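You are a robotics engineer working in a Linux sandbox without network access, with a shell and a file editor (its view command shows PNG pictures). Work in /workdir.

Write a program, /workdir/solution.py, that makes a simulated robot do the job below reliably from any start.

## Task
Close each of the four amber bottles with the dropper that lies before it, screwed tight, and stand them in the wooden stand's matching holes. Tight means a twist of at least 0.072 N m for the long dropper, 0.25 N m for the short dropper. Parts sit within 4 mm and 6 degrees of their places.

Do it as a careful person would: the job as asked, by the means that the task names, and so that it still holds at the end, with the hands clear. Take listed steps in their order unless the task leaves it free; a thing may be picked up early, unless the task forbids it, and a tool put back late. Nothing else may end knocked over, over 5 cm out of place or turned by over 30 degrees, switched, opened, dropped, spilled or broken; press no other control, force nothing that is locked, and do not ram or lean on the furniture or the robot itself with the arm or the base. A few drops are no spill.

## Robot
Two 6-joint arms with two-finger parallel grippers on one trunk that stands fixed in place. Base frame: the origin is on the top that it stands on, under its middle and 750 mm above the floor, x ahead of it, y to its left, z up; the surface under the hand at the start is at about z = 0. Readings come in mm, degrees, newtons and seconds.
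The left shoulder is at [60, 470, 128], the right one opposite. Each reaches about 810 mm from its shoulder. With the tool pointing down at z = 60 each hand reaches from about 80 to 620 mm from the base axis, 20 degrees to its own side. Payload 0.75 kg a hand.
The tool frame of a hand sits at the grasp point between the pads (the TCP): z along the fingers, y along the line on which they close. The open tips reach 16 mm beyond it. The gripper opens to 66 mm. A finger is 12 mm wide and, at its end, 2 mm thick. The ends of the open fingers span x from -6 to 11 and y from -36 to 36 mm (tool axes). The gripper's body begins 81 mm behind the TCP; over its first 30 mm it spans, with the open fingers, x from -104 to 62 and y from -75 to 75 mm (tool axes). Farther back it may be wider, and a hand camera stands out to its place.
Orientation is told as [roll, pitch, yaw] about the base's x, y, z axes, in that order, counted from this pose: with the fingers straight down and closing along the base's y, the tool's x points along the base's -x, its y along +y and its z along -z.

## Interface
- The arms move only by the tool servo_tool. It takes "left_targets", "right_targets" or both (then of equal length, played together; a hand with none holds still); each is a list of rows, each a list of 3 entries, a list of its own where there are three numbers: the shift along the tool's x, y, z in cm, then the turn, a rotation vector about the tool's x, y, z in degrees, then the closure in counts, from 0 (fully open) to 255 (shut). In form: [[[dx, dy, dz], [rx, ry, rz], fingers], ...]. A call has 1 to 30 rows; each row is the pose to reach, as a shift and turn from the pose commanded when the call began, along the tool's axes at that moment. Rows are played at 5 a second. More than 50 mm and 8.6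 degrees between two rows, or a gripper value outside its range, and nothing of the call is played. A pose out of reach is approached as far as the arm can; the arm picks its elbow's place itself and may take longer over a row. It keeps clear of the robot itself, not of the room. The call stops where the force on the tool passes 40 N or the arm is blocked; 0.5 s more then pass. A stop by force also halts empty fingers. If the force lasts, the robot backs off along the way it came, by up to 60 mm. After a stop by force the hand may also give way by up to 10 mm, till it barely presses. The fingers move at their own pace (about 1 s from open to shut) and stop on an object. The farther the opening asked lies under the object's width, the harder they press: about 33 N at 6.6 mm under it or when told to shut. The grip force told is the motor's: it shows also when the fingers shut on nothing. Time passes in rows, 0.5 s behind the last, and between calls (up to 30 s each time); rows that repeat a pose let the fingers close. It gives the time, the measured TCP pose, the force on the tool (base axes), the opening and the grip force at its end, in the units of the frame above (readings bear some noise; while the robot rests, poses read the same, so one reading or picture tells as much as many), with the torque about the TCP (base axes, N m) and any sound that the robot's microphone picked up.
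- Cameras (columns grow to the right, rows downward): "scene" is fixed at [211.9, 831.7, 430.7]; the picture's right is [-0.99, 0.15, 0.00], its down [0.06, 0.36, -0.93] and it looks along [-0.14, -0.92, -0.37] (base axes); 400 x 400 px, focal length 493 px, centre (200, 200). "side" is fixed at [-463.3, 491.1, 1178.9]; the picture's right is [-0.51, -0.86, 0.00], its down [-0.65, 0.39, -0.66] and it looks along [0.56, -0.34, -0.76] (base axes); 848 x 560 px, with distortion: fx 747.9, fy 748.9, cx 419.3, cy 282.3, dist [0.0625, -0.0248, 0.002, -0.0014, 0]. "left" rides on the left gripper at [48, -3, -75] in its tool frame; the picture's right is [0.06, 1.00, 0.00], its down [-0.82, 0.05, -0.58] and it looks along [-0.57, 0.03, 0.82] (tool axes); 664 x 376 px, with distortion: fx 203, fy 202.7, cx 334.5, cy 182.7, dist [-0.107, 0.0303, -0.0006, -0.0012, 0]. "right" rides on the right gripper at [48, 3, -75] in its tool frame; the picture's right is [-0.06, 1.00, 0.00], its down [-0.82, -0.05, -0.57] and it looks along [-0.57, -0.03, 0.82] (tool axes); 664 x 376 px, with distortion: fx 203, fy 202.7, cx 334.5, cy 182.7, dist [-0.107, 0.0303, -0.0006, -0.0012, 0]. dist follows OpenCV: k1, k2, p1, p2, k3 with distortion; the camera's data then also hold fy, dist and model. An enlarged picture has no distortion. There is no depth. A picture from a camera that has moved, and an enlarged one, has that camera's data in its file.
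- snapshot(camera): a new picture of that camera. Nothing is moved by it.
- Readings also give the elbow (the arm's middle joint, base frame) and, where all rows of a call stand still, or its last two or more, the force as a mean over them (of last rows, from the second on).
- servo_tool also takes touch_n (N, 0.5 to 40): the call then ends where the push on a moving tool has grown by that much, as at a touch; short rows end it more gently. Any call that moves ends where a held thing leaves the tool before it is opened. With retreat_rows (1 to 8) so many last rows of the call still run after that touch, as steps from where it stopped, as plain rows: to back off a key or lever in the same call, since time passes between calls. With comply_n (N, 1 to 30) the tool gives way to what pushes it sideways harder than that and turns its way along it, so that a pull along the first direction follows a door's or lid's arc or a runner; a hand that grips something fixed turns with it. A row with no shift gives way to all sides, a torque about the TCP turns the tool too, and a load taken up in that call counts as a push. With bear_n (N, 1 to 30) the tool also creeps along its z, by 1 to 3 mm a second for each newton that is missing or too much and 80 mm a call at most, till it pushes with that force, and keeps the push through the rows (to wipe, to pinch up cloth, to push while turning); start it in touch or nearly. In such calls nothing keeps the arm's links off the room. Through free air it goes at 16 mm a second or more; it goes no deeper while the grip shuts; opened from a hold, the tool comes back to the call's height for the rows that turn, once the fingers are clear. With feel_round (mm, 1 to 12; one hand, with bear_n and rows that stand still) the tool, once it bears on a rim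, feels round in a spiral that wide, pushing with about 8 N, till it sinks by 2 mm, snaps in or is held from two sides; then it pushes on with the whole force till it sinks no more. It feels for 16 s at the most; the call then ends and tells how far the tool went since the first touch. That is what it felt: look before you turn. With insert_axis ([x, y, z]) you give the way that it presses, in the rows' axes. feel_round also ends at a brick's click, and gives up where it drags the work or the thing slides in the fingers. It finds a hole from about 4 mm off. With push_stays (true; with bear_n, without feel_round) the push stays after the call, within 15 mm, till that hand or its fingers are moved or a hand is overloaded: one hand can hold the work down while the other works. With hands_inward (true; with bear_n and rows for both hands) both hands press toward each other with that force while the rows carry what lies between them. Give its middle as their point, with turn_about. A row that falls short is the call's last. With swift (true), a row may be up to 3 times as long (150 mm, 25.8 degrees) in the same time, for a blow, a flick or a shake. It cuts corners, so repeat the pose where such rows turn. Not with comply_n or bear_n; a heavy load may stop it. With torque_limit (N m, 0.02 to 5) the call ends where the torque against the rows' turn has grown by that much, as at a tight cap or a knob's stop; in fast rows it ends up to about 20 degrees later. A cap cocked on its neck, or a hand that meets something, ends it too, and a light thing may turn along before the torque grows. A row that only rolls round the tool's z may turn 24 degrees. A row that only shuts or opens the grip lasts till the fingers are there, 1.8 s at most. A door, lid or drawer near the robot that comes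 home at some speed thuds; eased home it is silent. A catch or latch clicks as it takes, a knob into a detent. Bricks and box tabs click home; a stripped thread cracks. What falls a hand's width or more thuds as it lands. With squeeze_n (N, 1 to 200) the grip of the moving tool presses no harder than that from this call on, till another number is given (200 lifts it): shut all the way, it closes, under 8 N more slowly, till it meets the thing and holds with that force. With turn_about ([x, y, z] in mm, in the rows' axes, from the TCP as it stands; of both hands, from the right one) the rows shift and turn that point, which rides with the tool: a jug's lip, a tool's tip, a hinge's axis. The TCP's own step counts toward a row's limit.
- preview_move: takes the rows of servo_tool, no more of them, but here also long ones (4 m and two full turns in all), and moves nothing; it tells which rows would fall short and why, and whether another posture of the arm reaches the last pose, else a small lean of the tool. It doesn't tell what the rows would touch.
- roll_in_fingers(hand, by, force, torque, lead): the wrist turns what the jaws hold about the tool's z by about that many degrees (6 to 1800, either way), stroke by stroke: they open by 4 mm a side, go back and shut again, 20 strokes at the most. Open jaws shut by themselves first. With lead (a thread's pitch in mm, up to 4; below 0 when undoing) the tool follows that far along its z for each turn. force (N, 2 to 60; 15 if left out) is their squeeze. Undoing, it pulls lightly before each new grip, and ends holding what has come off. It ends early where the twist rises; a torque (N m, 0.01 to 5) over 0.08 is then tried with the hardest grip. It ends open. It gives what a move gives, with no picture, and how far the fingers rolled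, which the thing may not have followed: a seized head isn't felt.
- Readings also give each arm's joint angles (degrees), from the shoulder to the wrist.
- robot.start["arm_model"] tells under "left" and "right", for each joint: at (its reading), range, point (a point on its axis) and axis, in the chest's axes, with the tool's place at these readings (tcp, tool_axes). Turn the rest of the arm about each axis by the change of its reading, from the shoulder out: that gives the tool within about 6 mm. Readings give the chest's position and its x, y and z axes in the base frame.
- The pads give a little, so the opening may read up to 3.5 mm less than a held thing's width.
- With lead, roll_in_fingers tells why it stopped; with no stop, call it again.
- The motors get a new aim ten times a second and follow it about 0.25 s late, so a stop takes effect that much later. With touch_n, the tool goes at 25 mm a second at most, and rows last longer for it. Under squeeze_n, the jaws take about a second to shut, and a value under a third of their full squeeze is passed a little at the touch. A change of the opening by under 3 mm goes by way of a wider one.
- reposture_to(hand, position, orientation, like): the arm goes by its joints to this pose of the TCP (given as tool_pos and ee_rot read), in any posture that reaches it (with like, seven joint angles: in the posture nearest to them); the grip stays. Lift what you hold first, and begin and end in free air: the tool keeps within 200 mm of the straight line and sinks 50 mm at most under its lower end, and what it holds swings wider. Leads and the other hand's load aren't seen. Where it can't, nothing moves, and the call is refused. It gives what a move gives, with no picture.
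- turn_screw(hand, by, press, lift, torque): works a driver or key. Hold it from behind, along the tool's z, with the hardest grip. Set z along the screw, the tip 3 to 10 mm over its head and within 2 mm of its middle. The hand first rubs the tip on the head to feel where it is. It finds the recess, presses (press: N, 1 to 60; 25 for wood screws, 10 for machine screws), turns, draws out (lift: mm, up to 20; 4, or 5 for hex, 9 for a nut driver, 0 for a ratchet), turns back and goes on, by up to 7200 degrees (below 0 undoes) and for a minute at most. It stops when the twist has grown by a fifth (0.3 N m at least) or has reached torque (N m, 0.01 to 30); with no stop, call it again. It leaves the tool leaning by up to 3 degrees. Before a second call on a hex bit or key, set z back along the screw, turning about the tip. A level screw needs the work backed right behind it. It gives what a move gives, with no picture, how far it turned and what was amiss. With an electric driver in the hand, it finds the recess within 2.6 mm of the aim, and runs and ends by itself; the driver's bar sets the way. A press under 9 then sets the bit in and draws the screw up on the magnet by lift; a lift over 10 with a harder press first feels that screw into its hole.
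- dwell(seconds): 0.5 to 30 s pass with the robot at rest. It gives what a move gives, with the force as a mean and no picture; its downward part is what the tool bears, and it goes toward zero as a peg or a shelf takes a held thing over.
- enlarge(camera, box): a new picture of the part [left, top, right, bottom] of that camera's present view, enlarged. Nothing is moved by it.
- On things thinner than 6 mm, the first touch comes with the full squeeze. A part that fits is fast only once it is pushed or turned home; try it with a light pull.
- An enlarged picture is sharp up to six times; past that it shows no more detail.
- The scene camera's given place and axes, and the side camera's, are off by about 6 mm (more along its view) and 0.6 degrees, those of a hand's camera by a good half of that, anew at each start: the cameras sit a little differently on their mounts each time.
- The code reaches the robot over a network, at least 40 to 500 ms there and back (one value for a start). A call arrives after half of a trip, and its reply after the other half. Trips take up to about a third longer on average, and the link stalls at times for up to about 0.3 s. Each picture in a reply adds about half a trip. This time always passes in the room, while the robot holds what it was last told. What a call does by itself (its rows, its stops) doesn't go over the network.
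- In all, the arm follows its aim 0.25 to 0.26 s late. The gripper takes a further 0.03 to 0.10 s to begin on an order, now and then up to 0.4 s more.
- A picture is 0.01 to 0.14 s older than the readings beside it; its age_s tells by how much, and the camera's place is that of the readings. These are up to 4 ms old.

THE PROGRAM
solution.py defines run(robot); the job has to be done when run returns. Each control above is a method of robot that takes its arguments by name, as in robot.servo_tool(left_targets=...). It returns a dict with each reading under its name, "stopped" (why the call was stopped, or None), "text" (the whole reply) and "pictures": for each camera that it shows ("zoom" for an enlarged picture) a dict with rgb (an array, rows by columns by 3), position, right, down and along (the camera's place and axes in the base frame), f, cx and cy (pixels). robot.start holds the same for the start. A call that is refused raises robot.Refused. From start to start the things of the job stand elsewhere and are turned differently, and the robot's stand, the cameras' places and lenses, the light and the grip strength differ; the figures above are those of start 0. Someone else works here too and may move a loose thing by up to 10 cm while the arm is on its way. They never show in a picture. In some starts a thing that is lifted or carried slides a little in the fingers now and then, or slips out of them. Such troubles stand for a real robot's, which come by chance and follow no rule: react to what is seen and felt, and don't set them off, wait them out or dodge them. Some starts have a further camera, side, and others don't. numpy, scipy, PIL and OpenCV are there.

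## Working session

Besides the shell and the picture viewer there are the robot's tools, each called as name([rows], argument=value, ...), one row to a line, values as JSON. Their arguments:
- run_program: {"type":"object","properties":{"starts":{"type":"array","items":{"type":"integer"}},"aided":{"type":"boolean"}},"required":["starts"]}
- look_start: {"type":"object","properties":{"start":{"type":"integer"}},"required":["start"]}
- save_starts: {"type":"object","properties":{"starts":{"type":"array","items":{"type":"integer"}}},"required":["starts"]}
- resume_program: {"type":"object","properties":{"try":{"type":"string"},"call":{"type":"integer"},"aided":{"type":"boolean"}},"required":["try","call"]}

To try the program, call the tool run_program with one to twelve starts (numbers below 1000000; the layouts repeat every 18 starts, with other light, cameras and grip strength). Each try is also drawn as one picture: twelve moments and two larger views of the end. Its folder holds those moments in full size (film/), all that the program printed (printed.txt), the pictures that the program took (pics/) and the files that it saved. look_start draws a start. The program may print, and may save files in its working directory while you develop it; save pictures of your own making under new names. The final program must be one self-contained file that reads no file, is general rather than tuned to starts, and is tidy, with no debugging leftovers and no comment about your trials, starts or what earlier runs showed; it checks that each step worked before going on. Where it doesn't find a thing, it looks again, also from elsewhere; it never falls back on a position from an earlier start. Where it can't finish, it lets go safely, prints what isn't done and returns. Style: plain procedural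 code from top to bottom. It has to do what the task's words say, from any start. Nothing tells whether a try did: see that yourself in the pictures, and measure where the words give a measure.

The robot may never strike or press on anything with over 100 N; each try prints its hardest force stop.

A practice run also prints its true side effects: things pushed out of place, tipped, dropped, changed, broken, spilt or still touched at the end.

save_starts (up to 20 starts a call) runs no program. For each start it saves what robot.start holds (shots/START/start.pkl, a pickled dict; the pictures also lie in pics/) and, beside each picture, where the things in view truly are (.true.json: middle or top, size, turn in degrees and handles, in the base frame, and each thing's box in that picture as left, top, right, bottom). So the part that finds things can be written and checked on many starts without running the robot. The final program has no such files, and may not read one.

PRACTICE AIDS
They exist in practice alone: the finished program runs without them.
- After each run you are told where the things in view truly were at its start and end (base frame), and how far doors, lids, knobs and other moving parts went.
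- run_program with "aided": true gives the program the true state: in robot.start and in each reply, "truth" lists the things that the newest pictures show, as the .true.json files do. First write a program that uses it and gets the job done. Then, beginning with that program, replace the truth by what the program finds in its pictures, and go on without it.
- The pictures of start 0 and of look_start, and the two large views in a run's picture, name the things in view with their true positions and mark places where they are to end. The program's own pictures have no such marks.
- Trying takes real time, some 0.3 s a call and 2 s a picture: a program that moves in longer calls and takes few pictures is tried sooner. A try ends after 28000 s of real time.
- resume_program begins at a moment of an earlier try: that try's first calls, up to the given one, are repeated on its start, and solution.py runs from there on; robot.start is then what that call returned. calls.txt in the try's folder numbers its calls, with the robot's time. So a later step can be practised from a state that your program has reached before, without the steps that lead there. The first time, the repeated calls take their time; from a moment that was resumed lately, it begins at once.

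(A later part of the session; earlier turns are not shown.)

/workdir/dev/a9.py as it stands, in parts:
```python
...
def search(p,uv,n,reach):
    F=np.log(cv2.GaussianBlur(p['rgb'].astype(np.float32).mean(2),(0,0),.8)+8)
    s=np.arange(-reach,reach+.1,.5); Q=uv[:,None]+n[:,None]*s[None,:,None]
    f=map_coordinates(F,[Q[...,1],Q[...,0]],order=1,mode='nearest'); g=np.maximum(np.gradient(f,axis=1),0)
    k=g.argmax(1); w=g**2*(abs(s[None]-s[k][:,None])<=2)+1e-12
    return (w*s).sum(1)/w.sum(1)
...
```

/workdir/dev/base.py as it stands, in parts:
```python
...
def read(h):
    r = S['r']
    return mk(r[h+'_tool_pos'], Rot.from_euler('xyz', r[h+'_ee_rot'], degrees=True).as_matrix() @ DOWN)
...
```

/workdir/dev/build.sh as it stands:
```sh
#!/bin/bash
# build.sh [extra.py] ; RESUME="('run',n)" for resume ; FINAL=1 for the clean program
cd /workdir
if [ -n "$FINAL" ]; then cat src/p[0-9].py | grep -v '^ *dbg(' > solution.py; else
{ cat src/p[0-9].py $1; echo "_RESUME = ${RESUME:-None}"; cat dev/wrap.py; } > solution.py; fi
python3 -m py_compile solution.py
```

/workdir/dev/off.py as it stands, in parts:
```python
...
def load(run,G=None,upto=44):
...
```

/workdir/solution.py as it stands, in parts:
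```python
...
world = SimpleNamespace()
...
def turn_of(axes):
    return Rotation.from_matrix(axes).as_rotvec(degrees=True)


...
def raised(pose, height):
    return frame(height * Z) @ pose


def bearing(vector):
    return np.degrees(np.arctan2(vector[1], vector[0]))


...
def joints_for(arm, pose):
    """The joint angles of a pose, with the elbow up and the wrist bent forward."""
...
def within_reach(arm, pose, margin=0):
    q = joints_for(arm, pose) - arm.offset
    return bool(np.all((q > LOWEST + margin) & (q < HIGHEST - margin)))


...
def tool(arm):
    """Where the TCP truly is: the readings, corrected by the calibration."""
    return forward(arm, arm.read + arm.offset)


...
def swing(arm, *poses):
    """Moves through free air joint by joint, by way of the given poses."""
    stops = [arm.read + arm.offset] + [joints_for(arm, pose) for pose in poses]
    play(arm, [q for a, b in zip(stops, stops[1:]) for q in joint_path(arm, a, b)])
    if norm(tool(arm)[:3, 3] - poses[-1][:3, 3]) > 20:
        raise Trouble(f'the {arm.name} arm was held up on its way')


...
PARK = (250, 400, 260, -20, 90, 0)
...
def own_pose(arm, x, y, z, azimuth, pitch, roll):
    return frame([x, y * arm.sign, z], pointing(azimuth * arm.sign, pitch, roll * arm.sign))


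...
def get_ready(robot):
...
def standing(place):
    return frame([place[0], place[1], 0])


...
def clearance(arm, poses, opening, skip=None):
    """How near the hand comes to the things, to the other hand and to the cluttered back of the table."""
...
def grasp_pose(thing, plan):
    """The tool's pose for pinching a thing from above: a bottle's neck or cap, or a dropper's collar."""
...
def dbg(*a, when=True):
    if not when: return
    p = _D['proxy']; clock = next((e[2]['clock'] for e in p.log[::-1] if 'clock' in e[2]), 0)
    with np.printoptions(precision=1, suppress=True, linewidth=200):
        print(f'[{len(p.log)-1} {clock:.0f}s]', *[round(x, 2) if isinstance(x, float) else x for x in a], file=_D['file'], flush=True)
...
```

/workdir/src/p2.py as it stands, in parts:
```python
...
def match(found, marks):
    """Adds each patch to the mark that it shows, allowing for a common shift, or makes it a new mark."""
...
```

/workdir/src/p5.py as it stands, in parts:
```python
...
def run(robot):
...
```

View /workdir/pics/m1.png

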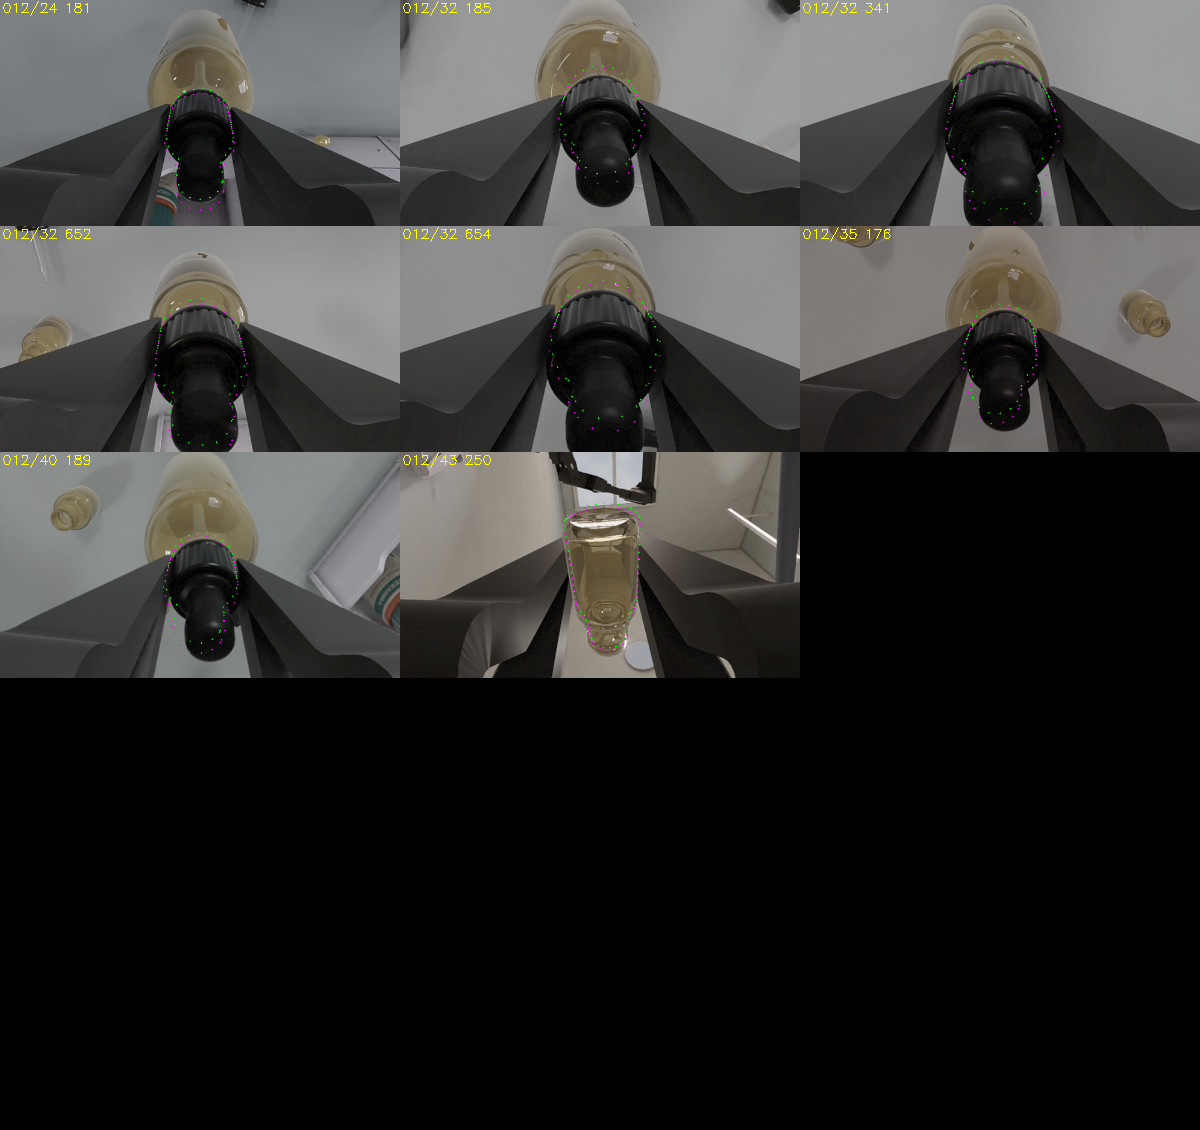

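```bash
cd /workdir && grep -n -B6 -A8 "in the way" runs/012_start24/dbg.txt runs/012_start37/dbg.txt | cut -c14-200 | head -50; python3 - <<'E'
import pickle,glob,numpy as np
np.set_printoptions(precision=1,suppress=True,linewidth=200)
M=[m for f in sorted(glob.glob('runs/012*/moves.pkl')) for m in pickle.load(open(f,'rb'))]
import collections
print(collections.Counter(m.who for m in M).most_common(12))
# lag of shoulder, elbow beyond slack vs shoulder angle
for j,name in ((1,'shoulder'),(2,'elbow')):
  for lo in range(-40,70,10):
    row=[]
    for s0,s1 in ((1,1),(-1,1),(-1,-1),(1,-1)):
        v=[(m.goal-m.q1)[j] for m in M if lo<=m.q1[1]<lo+10 and m.s0[j]==s0 and m.s1[j]==s1 and 'touch_down' not in m.who and m.run[-2:]!='30']
        row.append(f'{np.median(v):5.2f}±{np.std(v):.2f}({len(v):3d})' if len(v)>2 else ' '*15)
    print(name,lo,*row)
E
```

```text
t24/dbg.txt-119-[336 650s]   T slim dropper bottle [293.0, 3.0, 29.0] -88.0 0
t24/dbg.txt-120-[337 651s]  touch [72.2 67.1 64.6 64.3]
t24/dbg.txt-121-[338 653s] set down [ 0.5 -0.3  2.2] <slim  err [-2.6 -4.2  1.2] tilt 0.3/1>
t24/dbg.txt-122-[341 661s] pick right slim -15 0 17.85
t24/dbg.txt-123-[341 661s] travel right [12.2 15. ] [ -12.5   -1.6  136.7   80.4  101.  -136.7] [63.9 46.9 40.8 -0.  92.3 15. ]
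t24/dbg.txt-124-[346 672s] sight slim 0.8 [-0.8  4.9  0.2] <slim  err [-3.3  0.8  0.2] tilt 0.3/0>
t24/dbg.txt:125:[351 680s] TROUBLE something is in the way of the fingers at the slim bottle
t24/dbg.txt-126-[361 700s] slimmish 0.02
t24/dbg.txt-127-[361 700s] inspect left small [286.3   9.2  25. ] [289.6   2.3  29.1] 0.62 <slim  err [-3.4 -1.7  0.1] tilt 0.1/0>
t24/dbg.txt-128-[362 705s] pick right slim -15 0 17.85
t24/dbg.txt-129-[366 713s] sight slim 0.89 [ 0.   2.6 -0.1] <slim  err [-3.3  1.   0. ] tilt 0.2/0>
t24/dbg.txt-130-[373 725s] at grasp [0.2 0.1 1.1] <slim  err [-3.3  1.   0. ] tilt 0.2/0>
t24/dbg.txt-131-[374 726s] gripped right 20.4
t24/dbg.txt-132-[378 734s] stand [-0.1  1.1 -0.2] 256
t24/dbg.txt-133-[378 734s] foot 1.0 [ 0.4  0.8 -0. ] [ 0.4  1.1 69. ] <foot [ 1.   0.8 69. ] tilt 0>

t37/dbg.txt-235-[624 1006s] gripped right 15.7
t37/dbg.txt-236-[630 1020s] side 0.93 [-1.7 -0.1 -0.1] <squat err [-2.2 -1.2 -0.6] tilt 2.5/0>
t37/dbg.txt-237-[632 1021s] side 0.94 [-1.7 -0.1  0.5] <squat err [-2.1 -1.2  0.2] tilt 2.5/0>
t37/dbg.txt-238-[634 1025s] gripped left 24.7
t37/dbg.txt-239-[638 1033s] pick right cap 0 0 18.0
t37/dbg.txt-240-[642 1038s] sight cap 0.88 [ 1.8 -1.7 -0.6] <short err [ 1.6 -2.5 -1.1] tilt 89.6/90 az -15.5/-15.0>
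t37/dbg.txt:241:[646 1044s] TROUBLE something is in the way of the fingers at the short dropper
t37/dbg.txt-242-[655 1056s] stem 0.52808857 27.849777
t37/dbg.txt-243-[655 1056s] inspect right cap [270.5  -3.5   8. ] [271.6  -0.7   8.8] 0.88 <short err [-0.1 -0.3 -1.1] tilt 90.9/90 az -16.3/-15.0>
t37/dbg.txt-244-[656 1058s] pick right cap 0 0 18.0
t37/dbg.txt-245-[660 1064s] sight cap 0.9 [ 1.9 -2.3 -0.1] <short err [ 1.8 -2.7 -1.1] tilt 89.8/90 az -15.5/-15.0>
t37/dbg.txt-246-[665 1071s] at grasp [ 0.  -0.3  0. ] <short err [ 1.8 -2.7 -1.1] tilt 89.8/90 az -15.5/-15.0>
t37/dbg.txt-247-[666 1072s] gripped right 20.2
t37/dbg.txt-248-[669 1076s] held left 1.0 [-0.9  0.   1.6] [0.  0.8 0. ] <squat err [-0.1 -2.5  0.8] tilt 0.3/2> <squat err [-0.1 -1.9  2.4] tilt 0.8/2>
t37/dbg.txt-249-[676 1092s]  stem left 0.81 0.71 [0.7 0.5] [-0.  -0.   2.3]
[('pick/next_step', 536), ('touch_down/seat', 456), ('settle/come_round', 388), ('touch_down/put_in_stand', 352), ('come_round/screw', 308), ('settle/pick', 281), ('insert/next_step', 224), ('settle/seat', 218), ('survey/find_things', 216), ('hand_over/next_step', 188), ('seat/insert', 173), ('travel/park', 171)]
shoulder -40                                                                
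shoulder -30                 -0.42±0.17(  9) -0.05±0.25( 35)  0.41±0.31( 19)
shoulder -20 -0.02±0.22( 15) -0.45±0.26( 56)  0.41±0.43( 85)  0.51±0.28(118)
shoulder -10 -0.05±0.21( 45) -0.28±0.29(114) -0.10±0.38(101)  0.16±0.40( 91)
shoulder 0 -0.02±0.28( 70) -0.29±0.40( 73) -0.09±0.35( 51)  0.08±0.34( 42)
shoulder 10 -0.00±0.23(240)  0.13±0.37(151) -0.04±0.32(226) -0.11±0.21( 97)
shoulder 20 -0.03±0.20(282)  0.15±0.43(106) -0.26±0.37(172) -0.17±0.19( 72)
shoulder 30  0.02±0.29(293)  0.09±0.38(259) -0.03±0.21(330) -0.37±0.28(264)
shoulder 40 -0.07±0.28( 90) -0.06±0.47( 71) -0.24±0.34( 31) -0.38±0.31( 27)
shoulder 50 -0.10±0.63( 35)  0.19±0.89( 16) -0.15±0.13( 16) -0.31±0.23( 12)
shoulder 60 -0.05±1.09(  4)                                                
elbow -40                                                                
elbow -30  0.01±0.20( 17) -0.14±0.23( 13)  0.01±0.28(  4) -0.08±0.18( 31)
elbow -20 -0.01±0.23( 37) -0.22±0.35(142) -0.25±0.34( 32) -0.04±0.30( 63)
elbow -10  0.02±0.28( 79) -0.09±0.28(115) -0.06±0.34( 88) -0.30±0.35( 98)
elbow 0 -0.01±0.30( 91) -0.08±0.38( 39) -0.21±0.32( 57) -0.09±0.33( 51)
elbow 10 -0.03±0.23(242) -0.01±0.28(167) -0.14±0.35(161) -0.06±0.23(118)
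elbow 20  0.03±0.25(232)  0.03±0.27(111) -0.05±0.40(133)  0.01±0.24(123)
elbow 30  0.01±0.28(287) -0.03±0.37(322) -0.07±0.49(273)  0.05±0.37(257)
elbow 40 -0.03±0.38( 43)  0.05±0.39( 60) -0.08±0.64( 51)  0.34±0.65( 68)
elbow 50  0.05±0.40( 30) -0.03±0.37( 14)  0.52±1.31( 12)  0.10±1.46( 21)
elbow 60 -0.57±0.17(  3)                                                
```

```bash
cd /workdir && python3 - <<'E'
import pickle,glob,numpy as np
np.set_printoptions(precision=2,suppress=True,linewidth=200)
for run,lo,hi in (('24',343,374),('37',640,666)):
    for m in pickle.load(open(f'runs/012_start{run}/moves.pkl','rb')):
        if lo<=m.n<=hi and m.arm=='right': print(run,m.n,m.who[:12],'q',m.q1[1:3].round(0),'want',(m.goal-m.q0)[[1,2,4]],'got',(m.q1-m.q0)[[1,2,4]],m.s0[1:3],m.s1[1:3],'err',m.err.round(1))
E
```

```text
24 345 pick/next_st q [47. 46.] want [ 0.1   5.37 -5.21] got [ 0.08  5.   -4.91] [ 1. -1.] [1. 1.] err [ 3.4 -1.3  2. ]
24 347 pick/next_st q [48. 47.] want [ 1.4   0.68 -2.14] got [ 1.73  0.38 -1.95] [1. 1.] [1. 1.] err [-1.4  1.1 -1.4]
24 348 settle/pick q [48. 48.] want [-0.33  0.3  -0.19] got [-0.03  0.75 -0.4 ] [1. 1.] [-1.  1.] err [ 0.5 -1.6 -5.1]
24 349 settle/pick q [48. 47.] want [-0.3  -0.45  0.21] got [-0.01 -0.58  0.4 ] [-1.  1.] [-1. -1.] err [ 0.  -0.3 -2. ]
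24 350 settle/pick q [48. 47.] want [-0.29  0.13 -0.18] got [-0.38  0.39 -0.55] [-1. -1.] [-1.  1.] err [-0.3  0.4 -0.5]
24 351 pick/next_st q [48. 52.] want [ 1.53  4.85 -6.18] got [ 0.45  5.02 -6.03] [-1.  1.] [1. 1.] err [-1.   0.2  9. ]
24 357 draw_back/pe q [48. 32.] want [ -0.44 -20.35  20.79] got [ -0.12 -21.16  21.21] [1. 1.] [ 1. -1.] err [1.4 0.3 1.2]
24 358 travel/park q [-19. 101.] want [-66.78  69.    -1.61] got [-67.27  69.85  -2.4 ] [ 1. -1.] [-1.  1.] err [-1.2  1.2 -2.7]
24 363 travel/pick q [48. 39.] want [ 66.15 -61.5   -4.32] got [ 66.98 -62.35  -3.28] [-1.  1.] [ 1. -1.] err [ 0.6 -1.  -3.2]
24 365 pick/next_st q [48. 46.] want [-0.79  6.5  -6.65] got [ 0.03  6.37 -6.66] [ 1. -1.] [-1.  1.] err [ 1.5 -0.3 -6.7]
24 367 pick/next_st q [48. 47.] want [ 0.16  1.31 -2.29] got [ 0.01  0.83 -1.96] [-1.  1.] [1. 1.] err [-1.2  1.5  3.9]
24 368 settle/pick q [48. 48.] want [ 0.15  0.49 -0.32] got [-0.03  1.25 -1.  ] [1. 1.] [1. 1.] err [-0.  -0.7 -2.4]
24 369 settle/pick q [48. 47.] want [ 0.18 -0.77  0.68] got [-0.01 -0.58  0.71] [1. 1.] [ 1. -1.] err [-0.1 -0.8  0.8]
24 370 pick/next_st q [49. 52.] want [ 1.63  4.92 -6.57] got [ 1.43  4.27 -6.12] [ 1. -1.] [1. 1.] err [1.1 1.2 5.1]
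24 371 settle/pick q [49. 53.] want [ 0.21  0.68 -0.5 ] got [ 0.06  1.43 -1.28] [1. 1.] [1. 1.] err [-0.3 -0.5 -2.5]
24 372 settle/pick q [49. 52.] want [ 0.15 -0.76  0.78] got [-0.03 -0.84  0.97] [1. 1.] [ 1. -1.] err [-0.2  0.   2.1]
24 373 settle/pick q [50. 52.] want [ 0.18  0.09 -0.2 ] got [ 0.47 -0.21  0.15] [ 1. -1.] [1. 1.] err [-0.2 -0.1 -1.1]
37 641 pick/next_st q [47. 55.] want [ 1.    3.64 -4.91] got [ 0.79  3.7  -4.84] [1. 1.] [1. 1.] err [ 0.  -0.4  1.6]
37 643 pick/next_st q [49. 58.] want [ 1.83  3.28 -5.06] got [ 2.24  2.52 -4.66] [1. 1.] [1. 1.] err [2.6 0.8 0.1]
37 644 settle/pick q [49. 59.] want [-0.42  0.77 -0.4 ] got [-0.04  1.34 -0.78] [1. 1.] [-1.  1.] err [-0.4 -2.2 -6.2]
37 645 settle/pick q [49. 59.] want [-0.38 -0.57  0.38] got [-0.39 -0.51  0.28] [-1.  1.] [-1. -1.] err [-0.3  0.2 -0.2]
37 646 pick/next_st q [50. 59.] want [ 1.7   1.68 -3.32] got [ 1.32  0.7  -2.52] [-1. -1.] [1. 1.] err [0.5 3.2 8.2]
37 649 draw_back/pe q [45. 48.] want [ -4.74 -13.1   17.84] got [ -4.9  -11.3   16.63] [1. 1.] [-1. -1.] err [-1.9 -1.9 -8. ]
37 652 travel/go_se q [14. 81.] want [-30.7   32.74 -21.82] got [-31.12  32.6  -21.53] [-1. -1.] [-1.  1.] err [-0.2 -1.1  3.8]
37 657 travel/pick q [46. 50.] want [ 32.12 -29.22  17.37] got [ 32.39 -30.21  18.1 ] [-1.  1.] [ 1. -1.] err [0.3 1.4 2.7]
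37 659 pick/next_st q [47. 56.] want [ 0.94  4.7  -5.66] got [ 0.76  5.11 -6.08] [ 1. -1.] [1. 1.] err [ 0.9 -0.7 -0.5]
37 661 pick/next_st q [49. 58.] want [ 1.72  2.95 -4.48] got [ 1.85  2.76 -4.38] [1. 1.] [1. 1.] err [-1.3  1.1 -0.2]
37 662 pick/next_st q [51. 60.] want [ 1.55  1.94 -3.52] got [ 1.9   1.59 -3.28] [1. 1.] [1. 1.] err [ 0.   0.4 -1.4]
37 663 settle/pick q [51. 60.] want [-0.33  0.37 -0.28] got [ 0.01  0.28 -0.39] [1. 1.] [-1.  1.] err [ 0.2  0.2 -2.6]
37 664 settle/pick q [50. 61.] want [-0.34  0.09  0.12] got [-0.08  0.16 -0.04] [-1.  1.] [-1.  1.] err [ 0.5 -0.6 -2.6]
37 665 settle/pick q [50. 60.] want [-0.25 -0.07  0.16] got [-0.08 -0.39  0.63] [-1.  1.] [-1.   -0.76] err [-0.1 -0.3 -0. ]
```

```bash
cd /workdir && cat > dev/x3.py <<'E'

def run(robot):
    get_ready(robot); arm=world.arms[0]; world.things=[]
    swing(arm, own_pose(arm,*PARK))
    thing=SimpleNamespace(kind='slim',pose=standing([179,419]),dropper=None,on_table=True,placed=False)
    outward=bearing(thing.pose[:3,3]-arm.shoulder); back=inv(tool(arm)); first=0; res=[]
    for place in ([179,419],[200,440],[160,380],[220,460]):
      thing.pose=standing(place); outward=bearing(thing.pose[:3,3]-arm.shoulder)
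      for swerve in range(-150,151,30):
        for lean in (0,10,20,30):
            plan=SimpleNamespace(outward=outward,swerve=swerve,lean=lean); g=grasp_pose(thing,plan)
            if not(within_reach(arm,g,3) and within_reach(arm,raised(g,140),3)): continue
            rows=[]
            for p in (raised(g,140),raised(g,45),g):
                s=back@p; rows.append([(s[:3,3]/10).tolist(),turn_of(s[:3,:3]).tolist(),0])
            r=robot.preview_move(left_targets=rows)
            if first<1: dbg({k:v for k,v in r.items() if k!='pictures'}); first+=1
            dbg(place,swerve,lean,joints_for(arm,g),round(clearance(arm,[g],38)),r['text'][:400].replace('\n',' / '))
E
dev/build.sh dev/x3.py && cp solution.py /tmp/x3.py
```

```text
(no output)
```

run_program(starts=[30], aided=true)

```text
start 30: the program ran to its end; ended at 22 s after 132 calls; force stops 0; side effects: none; picture: runs/013_start30/film.png
truly, at the start (base frame, mm): large dropper bottle middle [212.0, 327.0, 56.0], turned -178.0 degrees; slim dropper bottle middle [179.0, 419.0, 29.0], turned 70.0 degrees; squat dropper bottle middle [216.0, 228.0, 28.0], turned -150.0 degrees; squat dropper bottle middle [145.0, 50.0, 28.0], turned 175.0 degrees; long dropper middle [285.0, 408.0, 8.0], turned -96.0 degrees; short dropper middle [290.0, 330.0, 10.0], turned -121.0 degrees; short dropper middle [292.0, 208.0, 10.0], turned -111.0 degrees; short dropper middle [246.0, 38.0, 10.0], turned -73.0 degrees; oil pump middle [512.0, -420.0, 183.0], slid to -0.0 (shut 0.0, open 15.0); perfume cap middle [463.0, 284.0, 159.0], turned -82.0 degrees; small beaker middle [350.0, -450.0, 34.0], turned -60.0 degrees; jojoba pump bottle middle [525.0, -420.0, 80.0], turned -90.0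 degrees; perfume bottle middle [463.0, 284.0, 111.0], turned -82.0 degrees; swivel mirror middle [546.0, 269.0, 239.0], turned to 124.1 degrees (shut 0.0, open 180.0); organiser lid middle [493.0, 268.0, 121.0], turned to -0.0 degrees (shut 0.0, open 67.0); small funnel middle [448.0, -553.0, 25.0], turned -50.0 degrees
truly, at the end (base frame, mm): large dropper bottle middle [212.0, 327.0, 56.0], turned -178.0 degrees; slim dropper bottle middle [179.0, 419.0, 29.0], turned 70.0 degrees; squat dropper bottle middle [216.0, 228.0, 28.0], turned -150.0 degrees; squat dropper bottle middle [145.0, 50.0, 28.0], turned 175.0 degrees; long dropper middle [285.0, 408.0, 8.0], turned -96.0 degrees; short dropper middle [290.0, 330.0, 10.0], turned -121.0 degrees; short dropper middle [292.0, 208.0, 10.0], turned -111.0 degrees; short dropper middle [246.0, 38.0, 10.0], turned -73.0 degrees; oil pump middle [512.0, -420.0, 183.0], slid to -0.0 (shut 0.0, open 15.0); small beaker middle [350.0, -450.0, 34.0], turned -60.0 degrees; jojoba pump bottle middle [525.0, -420.0, 80.0], turned -90.0 degrees; small funnel middle [448.0, -553.0, 25.0], turned -50.0 degrees; perfume cap middle [463.0, 284.0, 159.0], turned -82.0 degrees; large beaker middle [540.0, -585.0, 48.0], turned 110.0 degrees; perfume bottle middle [463.0, 284.0, 111.0], turned -82.0 degrees; organiser lid middle [493.0, 268.0, 121.0], turned to -0.0 degrees (shut 0.0, open 67.0)
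truly, parts that move: oil pump slides from 0 (shut) to 15 (open) mm: -0 at the start, -0 to -0 on the way, -0 at the end; swivel mirror turns from 0 (shut) to 180 (open) degrees: 124.1 at the start, 124.1 to 124.1 on the way, 124.1 at the end; organiser lid turns from 0 (shut) to 67 (open) degrees: -0 at the start, -0 to -0 on the way, -0 at the end
```

```bash
cd /workdir && head -2 runs/013_start30/dbg.txt | cut -c1-900; grep -c . runs/013_start30/dbg.txt; sed 's/^\[[0-9]* [0-9]*s\] //' runs/013_start30/dbg.txt | tail -n +2 | awk '{ $1=$1; print }' | sed 's/.*\] -\?[0-9]* //' | cut -c1-60 | sort | uniq -c | sort -rn | head
```

```text
[2 2s] {'stopped': None, 'text': "left hand would fall short: row 3 (row 3: the arm would meet the robot's body; short by 27.0 mm and 0.0 degrees; no clear posture reaches the last pose from here; it does with the tool turned by [19.0, 24.0, 0.0] degrees about the base axes)", 'left hand would fall short': "row 3 (row 3: the arm would meet the robot's body; short by 27.0 mm and 0.0 degrees; no clear posture reaches the last pose from here; it does with the tool turned by [19.0, 24.0, 0.0] degrees about the base axes)", 'truth': [{'name': 'large dropper bottle', 'centre': [212.0, 327.0, 56.0], 'size': [42.0, 42.0, 111.0], 'yaw': -178.0, 'tilt': 0, 'foot_top_z': [0.0, 111.0]}, {'name': 'slim dropper bottle', 'centre': [179.0, 419.0, 29.0], 'size': [25.0, 25.0, 58.0], 'yaw': 70.0, 'tilt': 0, 'foot_top_z': [0.0, 58.0]}, {'name': 'squat dropper bottle', 'centre': [216.0, 228.0, 28.0], 'size':
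[2 2s] [179, 419] -150 0 [-23.2 -26.2 144.3  -0.   61.9 150. ] -4 left hand would fall short: row 3 (row 3: the arm would meet the robot's body; short by 27.0 mm and 0.0 degrees; no clear posture reaches the last pose from here; it does with the tool turned by [19.0, 24.0, 0.0] degrees about the base axes)
133
     95 left hand would fall short: row 3 (row 3: the arm would meet
     36 every row is in reach
      1 real 60.75
```

```bash
cd /workdir && python3 - <<'E'
import re
for l in open('runs/013_start30/dbg.txt').read().split('\n')[1:-2]:
    m=re.match(r'\[.*?\] (\[.*?\]) (-?\d+) (\d+) \[(.*?)\] (-?\d+) (.*)',l)
    s=re.search(r'short by ([\d.]+)',m[6])
    print(m[1],m[2],m[3],[round(float(x)) for x in m[4].split()],m[5],s[1] if s else 'OK',end=' | ' if m[3]!='30' else '\n')
E
```

```text
[179, 419] -150 0 [-23, -26, 144, 0, 62, 150] -4 27.0 | [179, 419] -150 10 [-17, -17, 140, -4, 66, 158] 6 26.0 | [179, 419] -150 20 [-13, -8, 136, -7, 72, 164] 16 34.0 | [179, 419] -120 0 [-23, -26, 144, 0, 62, 120] -28 38.0 | [179, 419] -120 10 [-11, -20, 142, -8, 65, 136] -15 39.0 | [179, 419] -120 20 [-3, -12, 139, -13, 70, 147] -1 41.0 | [179, 419] -120 30 [3, -4, 136, -17, 74, 155] 13 42.0
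[179, 419] -90 0 [-23, -26, 144, 0, 62, 90] -26 37.0 | [179, 419] -90 10 [-8, -24, 144, -11, 63, 111] -25 38.0 | [179, 419] -90 20 [6, -19, 143, -19, 67, 128] -25 40.0 | [179, 419] -90 30 [16, -12, 142, -24, 71, 141] -24 43.0
[179, 419] -60 0 [-23, -26, 144, 0, 62, 60] -28 39.0 | [179, 419] -60 10 [-7, -30, 147, -11, 61, 81] -33 41.0 | [179, 419] -30 0 [-23, -26, 144, 0, 62, 30] -14 41.0 | [179, 419] 0 0 [-23, -26, 144, 0, 62, 0] -16 OK | [179, 419] 30 0 [-23, -26, 144, 0, 62, -30] -14 41.0 | [179, 419] 60 0 [-23, -26, 144, 0, 62, -60] -28 40.0 | [179, 419] 60 10 [-39, -30, 147, 11, 61, -81] -33 42.0 | [179, 419] 90 0 [-23, -26, 144, 0, 62, -90] -26 37.0 | [179, 419] 90 10 [-39, -24, 144, 11, 63, -111] -25 38.0 | [179, 419] 90 20 [-52, -19, 143, 19, 67, -128] -25 40.0 | [179, 419] 90 30 [-62, -12, 142, 24, 71, -141] -24 41.0
[179, 419] 120 0 [-23, -26, 144, 0, 62, -120] -28 38.0 | [179, 419] 120 10 [-35, -20, 142, 8, 65, -136] -15 40.0 | [179, 419] 120 20 [-44, -12, 139, 13, 70, -147] -1 41.0 | [179, 419] 120 30 [-50, -4, 136, 17, 74, -155] 13 41.0
[179, 419] 150 0 [-23, -26, 144, 0, 62, -150] -4 38.0 | [179, 419] 150 10 [-30, -17, 140, 4, 66, -158] 6 38.0 | [179, 419] 150 20 [-34, -8, 136, 7, 72, -164] 16 38.0 | [200, 440] -150 0 [-12, -22, 142, 0, 60, 150] -4 6.0 | [200, 440] -150 10 [-6, -14, 138, -4, 65, 158] 10 OK | [200, 440] -150 20 [-2, -5, 133, -7, 71, 163] 25 OK | [200, 440] -150 30 [0, 3, 129, -9, 77, 167] 33 OK
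[200, 440] -120 0 [-12, -22, 142, 0, 60, 120] -15 21.0 | [200, 440] -120 10 [-1, -17, 140, -8, 64, 135] -3 17.0 | [200, 440] -120 20 [7, -9, 136, -14, 69, 146] 11 9.0 | [200, 440] -120 30 [13, -1, 133, -17, 74, 154] 25 4.0
[200, 440] -90 0 [-12, -22, 142, 0, 60, 90] -13 39.0 | [200, 440] -90 10 [2, -21, 142, -11, 62, 110] -16 40.0 | [200, 440] -90 20 [14, -16, 141, -20, 65, 126] -16 42.0 | [200, 440] -90 30 [24, -9, 140, -26, 70, 140] -12 41.0
[200, 440] -60 0 [-12, -22, 142, 0, 60, 60] -15 39.0 | [200, 440] -60 10 [2, -26, 145, -11, 59, 80] -25 42.0 | [200, 440] -60 20 [18, -26, 147, -23, 61, 102] -32 43.0 | [200, 440] -30 0 [-12, -22, 142, 0, 60, 30] -1 30.0 | [200, 440] -30 10 [-3, -31, 147, -8, 56, 43] -12 31.0 | [200, 440] 0 0 [-12, -22, 142, 0, 60, 0] -2 OK | [200, 440] 30 0 [-12, -22, 142, 0, 60, -30] -1 6.0 | [200, 440] 30 10 [-21, -31, 147, 8, 56, -43] -12 17.0 | [200, 440] 60 0 [-12, -22, 142, 0, 60, -60] -15 39.0 | [200, 440] 60 10 [-26, -26, 145, 11, 59, -80] -25 39.0 | [200, 440] 60 20 [-42, -26, 147, 23, 61, -102] -32 38.0 | [200, 440] 90 0 [-12, -22, 142, 0, 60, -90] -13 38.0 | [200, 440] 90 10 [-26, -21, 142, 11, 62, -110] -16 40.0 | [200, 440] 90 20 [-39, -16, 141, 20, 65, -126] -16 41.0 | [200, 440] 90 30 [-48, -9, 140, 26, 70, -140] -12 41.0
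[200, 440] 120 0 [-12, -22, 142, 0, 60, -120] -15 37.0 | [200, 440] 120 10 [-23, -17, 140, 8, 64, -135] -3 37.0 | [200, 440] 120 20 [-31, -9, 136, 14, 69, -146] 11 37.0 | [200, 440] 120 30 [-37, -1, 133, 17, 74, -154] 25 38.0
[200, 440] 150 0 [-12, -22, 142, 0, 60, -150] -4 17.0 | [200, 440] 150 10 [-18, -14, 138, 4, 65, -158] 10 9.0 | [200, 440] 150 20 [-22, -5, 133, 7, 71, -163] 25 OK | [200, 440] 150 30 [-25, 3, 129, 9, 77, -167] 33 OK
[160, 380] -150 0 [-42, -25, 144, 0, 61, 150] -4 35.0 | [160, 380] -150 10 [-36, -16, 139, -4, 66, 158] 6 36.0 | [160, 380] -150 20 [-32, -7, 135, -7, 72, 164] 21 36.0 | [160, 380] -120 0 [-42, -25, 144, 0, 61, 120] -23 39.0 | [160, 380] -120 10 [-30, -19, 141, -8, 65, 136] -11 40.0 | [160, 380] -120 20 [-22, -11, 138, -14, 69, 147] 3 42.0 | [160, 380] -120 30 [-16, -3, 135, -17, 74, 154] 18 43.0
[160, 380] -90 0 [-42, -25, 144, 0, 61, 90] -21 37.0 | [160, 380] -90 10 [-27, -23, 143, -11, 63, 110] -25 40.0 | [160, 380] -90 20 [-14, -18, 143, -19, 66, 128] -24 41.0 | [160, 380] -90 30 [-4, -11, 141, -25, 71, 141] -20 41.0
[160, 380] -60 0 [-42, -25, 144, 0, 61, 60] -23 39.0 | [160, 380] -60 10 [-27, -28, 146, -11, 60, 80] -33 40.0 | [160, 380] -30 0 [-42, -25, 144, 0, 61, 30] -9 38.0 | [160, 380] 0 0 [-42, -25, 144, 0, 61, 0] -11 OK | [160, 380] 30 0 [-42, -25, 144, 0, 61, -30] -9 41.0 | [160, 380] 60 0 [-42, -25, 144, 0, 61, -60] -23 40.0 | [160, 380] 60 10 [-57, -28, 146, 11, 60, -80] -33 42.0 | [160, 380] 90 0 [-42, -25, 144, 0, 61, -90] -21 39.0 | [160, 380] 90 10 [-57, -23, 143, 11, 63, -110] -25 40.0 | [160, 380] 90 20 [-70, -18, 143, 19, 66, -128] -24 42.0 | [160, 380] 90 30 [-80, -11, 141, 25, 71, -141] -20 43.0
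[160, 380] 120 0 [-42, -25, 144, 0, 61, -120] -23 38.0 | [160, 380] 120 10 [-54, -19, 141, 8, 65, -136] -11 40.0 | [160, 380] 120 20 [-62, -11, 138, 14, 69, -147] 3 41.0 | [160, 380] 120 30 [-68, -3, 135, 17, 74, -154] 18 43.0
[160, 380] 150 0 [-42, -25, 144, 0, 61, -150] -4 16.0 | [160, 380] 150 10 [-48, -16, 139, 4, 66, -158] 6 OK | [160, 380] 150 20 [-52, -7, 135, 7, 72, -164] 21 OK | [220, 460] -150 0 [-4, -18, 140, 0, 58, 150] -4 OK | [220, 460] -150 10 [2, -10, 135, -5, 64, 158] 13 OK | [220, 460] -150 20 [6, -2, 130, -7, 71, 163] 25 OK | [220, 460] -150 30 [8, 6, 126, -9, 77, 166] 37 OK
[220, 460] -120 0 [-4, -18, 140, 0, 58, 120] 1 OK | [220, 460] -120 10 [6, -13, 137, -9, 63, 134] 13 OK | [220, 460] -120 20 [14, -6, 134, -14, 68, 145] 26 OK | [220, 460] -120 30 [20, 2, 130, -18, 74, 152] 39 OK
[220, 460] -90 0 [-4, -18, 140, 0, 58, 90] 3 OK | [220, 460] -90 10 [9, -17, 140, -11, 60, 109] 0 7.0 | [220, 460] -90 20 [20, -12, 139, -20, 64, 125] 1 13.0 | [220, 460] -90 30 [30, -6, 138, -27, 68, 138] 4 15.0
[220, 460] -60 0 [-4, -18, 140, 0, 58, 60] 1 6.0 | [220, 460] -60 10 [9, -21, 142, -12, 56, 79] -9 10.0 | [220, 460] -60 20 [23, -22, 145, -24, 58, 99] -18 16.0 | [220, 460] -60 30 [36, -18, 146, -34, 62, 119] -21 21.0
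[220, 460] -30 0 [-4, -18, 140, 0, 58, 30] 16 OK | [220, 460] -30 10 [4, -26, 145, -8, 53, 42] 4 OK | [220, 460] 0 0 [-4, -18, 140, 0, 58, 0] 15 OK | [220, 460] 0 10 [-4, -27, 146, 0, 52, 0] -2 OK | [220, 460] 30 0 [-4, -18, 140, 0, 58, -30] 16 OK | [220, 460] 30 10 [-12, -26, 145, 8, 53, -42] 4 OK | [220, 460] 60 0 [-4, -18, 140, 0, 58, -60] 1 OK | [220, 460] 60 10 [-16, -21, 142, 12, 56, -79] -9 8.0 | [220, 460] 60 20 [-30, -22, 145, 24, 58, -99] -18 13.0 | [220, 460] 60 30 [-44, -18, 146, 34, 62, -119] -21 18.0
[220, 460] 90 0 [-4, -18, 140, 0, 58, -90] 3 OK | [220, 460] 90 10 [-16, -17, 140, 11, 60, -109] 0 OK | [220, 460] 90 20 [-28, -12, 139, 20, 64, -125] 1 5.0 | [220, 460] 90 30 [-37, -6, 138, 27, 68, -138] 4 11.0
[220, 460] 120 0 [-4, -18, 140, 0, 58, -120] 1 OK | [220, 460] 120 10 [-14, -13, 137, 9, 63, -134] 13 OK | [220, 460] 120 20 [-21, -6, 134, 14, 68, -145] 26 OK | [220, 460] 120 30 [-27, 2, 130, 18, 74, -152] 39 OK
[220, 460] 150 0 [-4, -18, 140, 0, 58, -150] -4 OK | [220, 460] 150 10 [-9, -10, 135, 5, 64, -158] 13 OK | [220, 460] 150 20 [-13, -2, 130, 7, 71, -163] 25 OK | [220, 460] 150 30 [-15, 6, 126, 9, 77, -166] 37 OK
```

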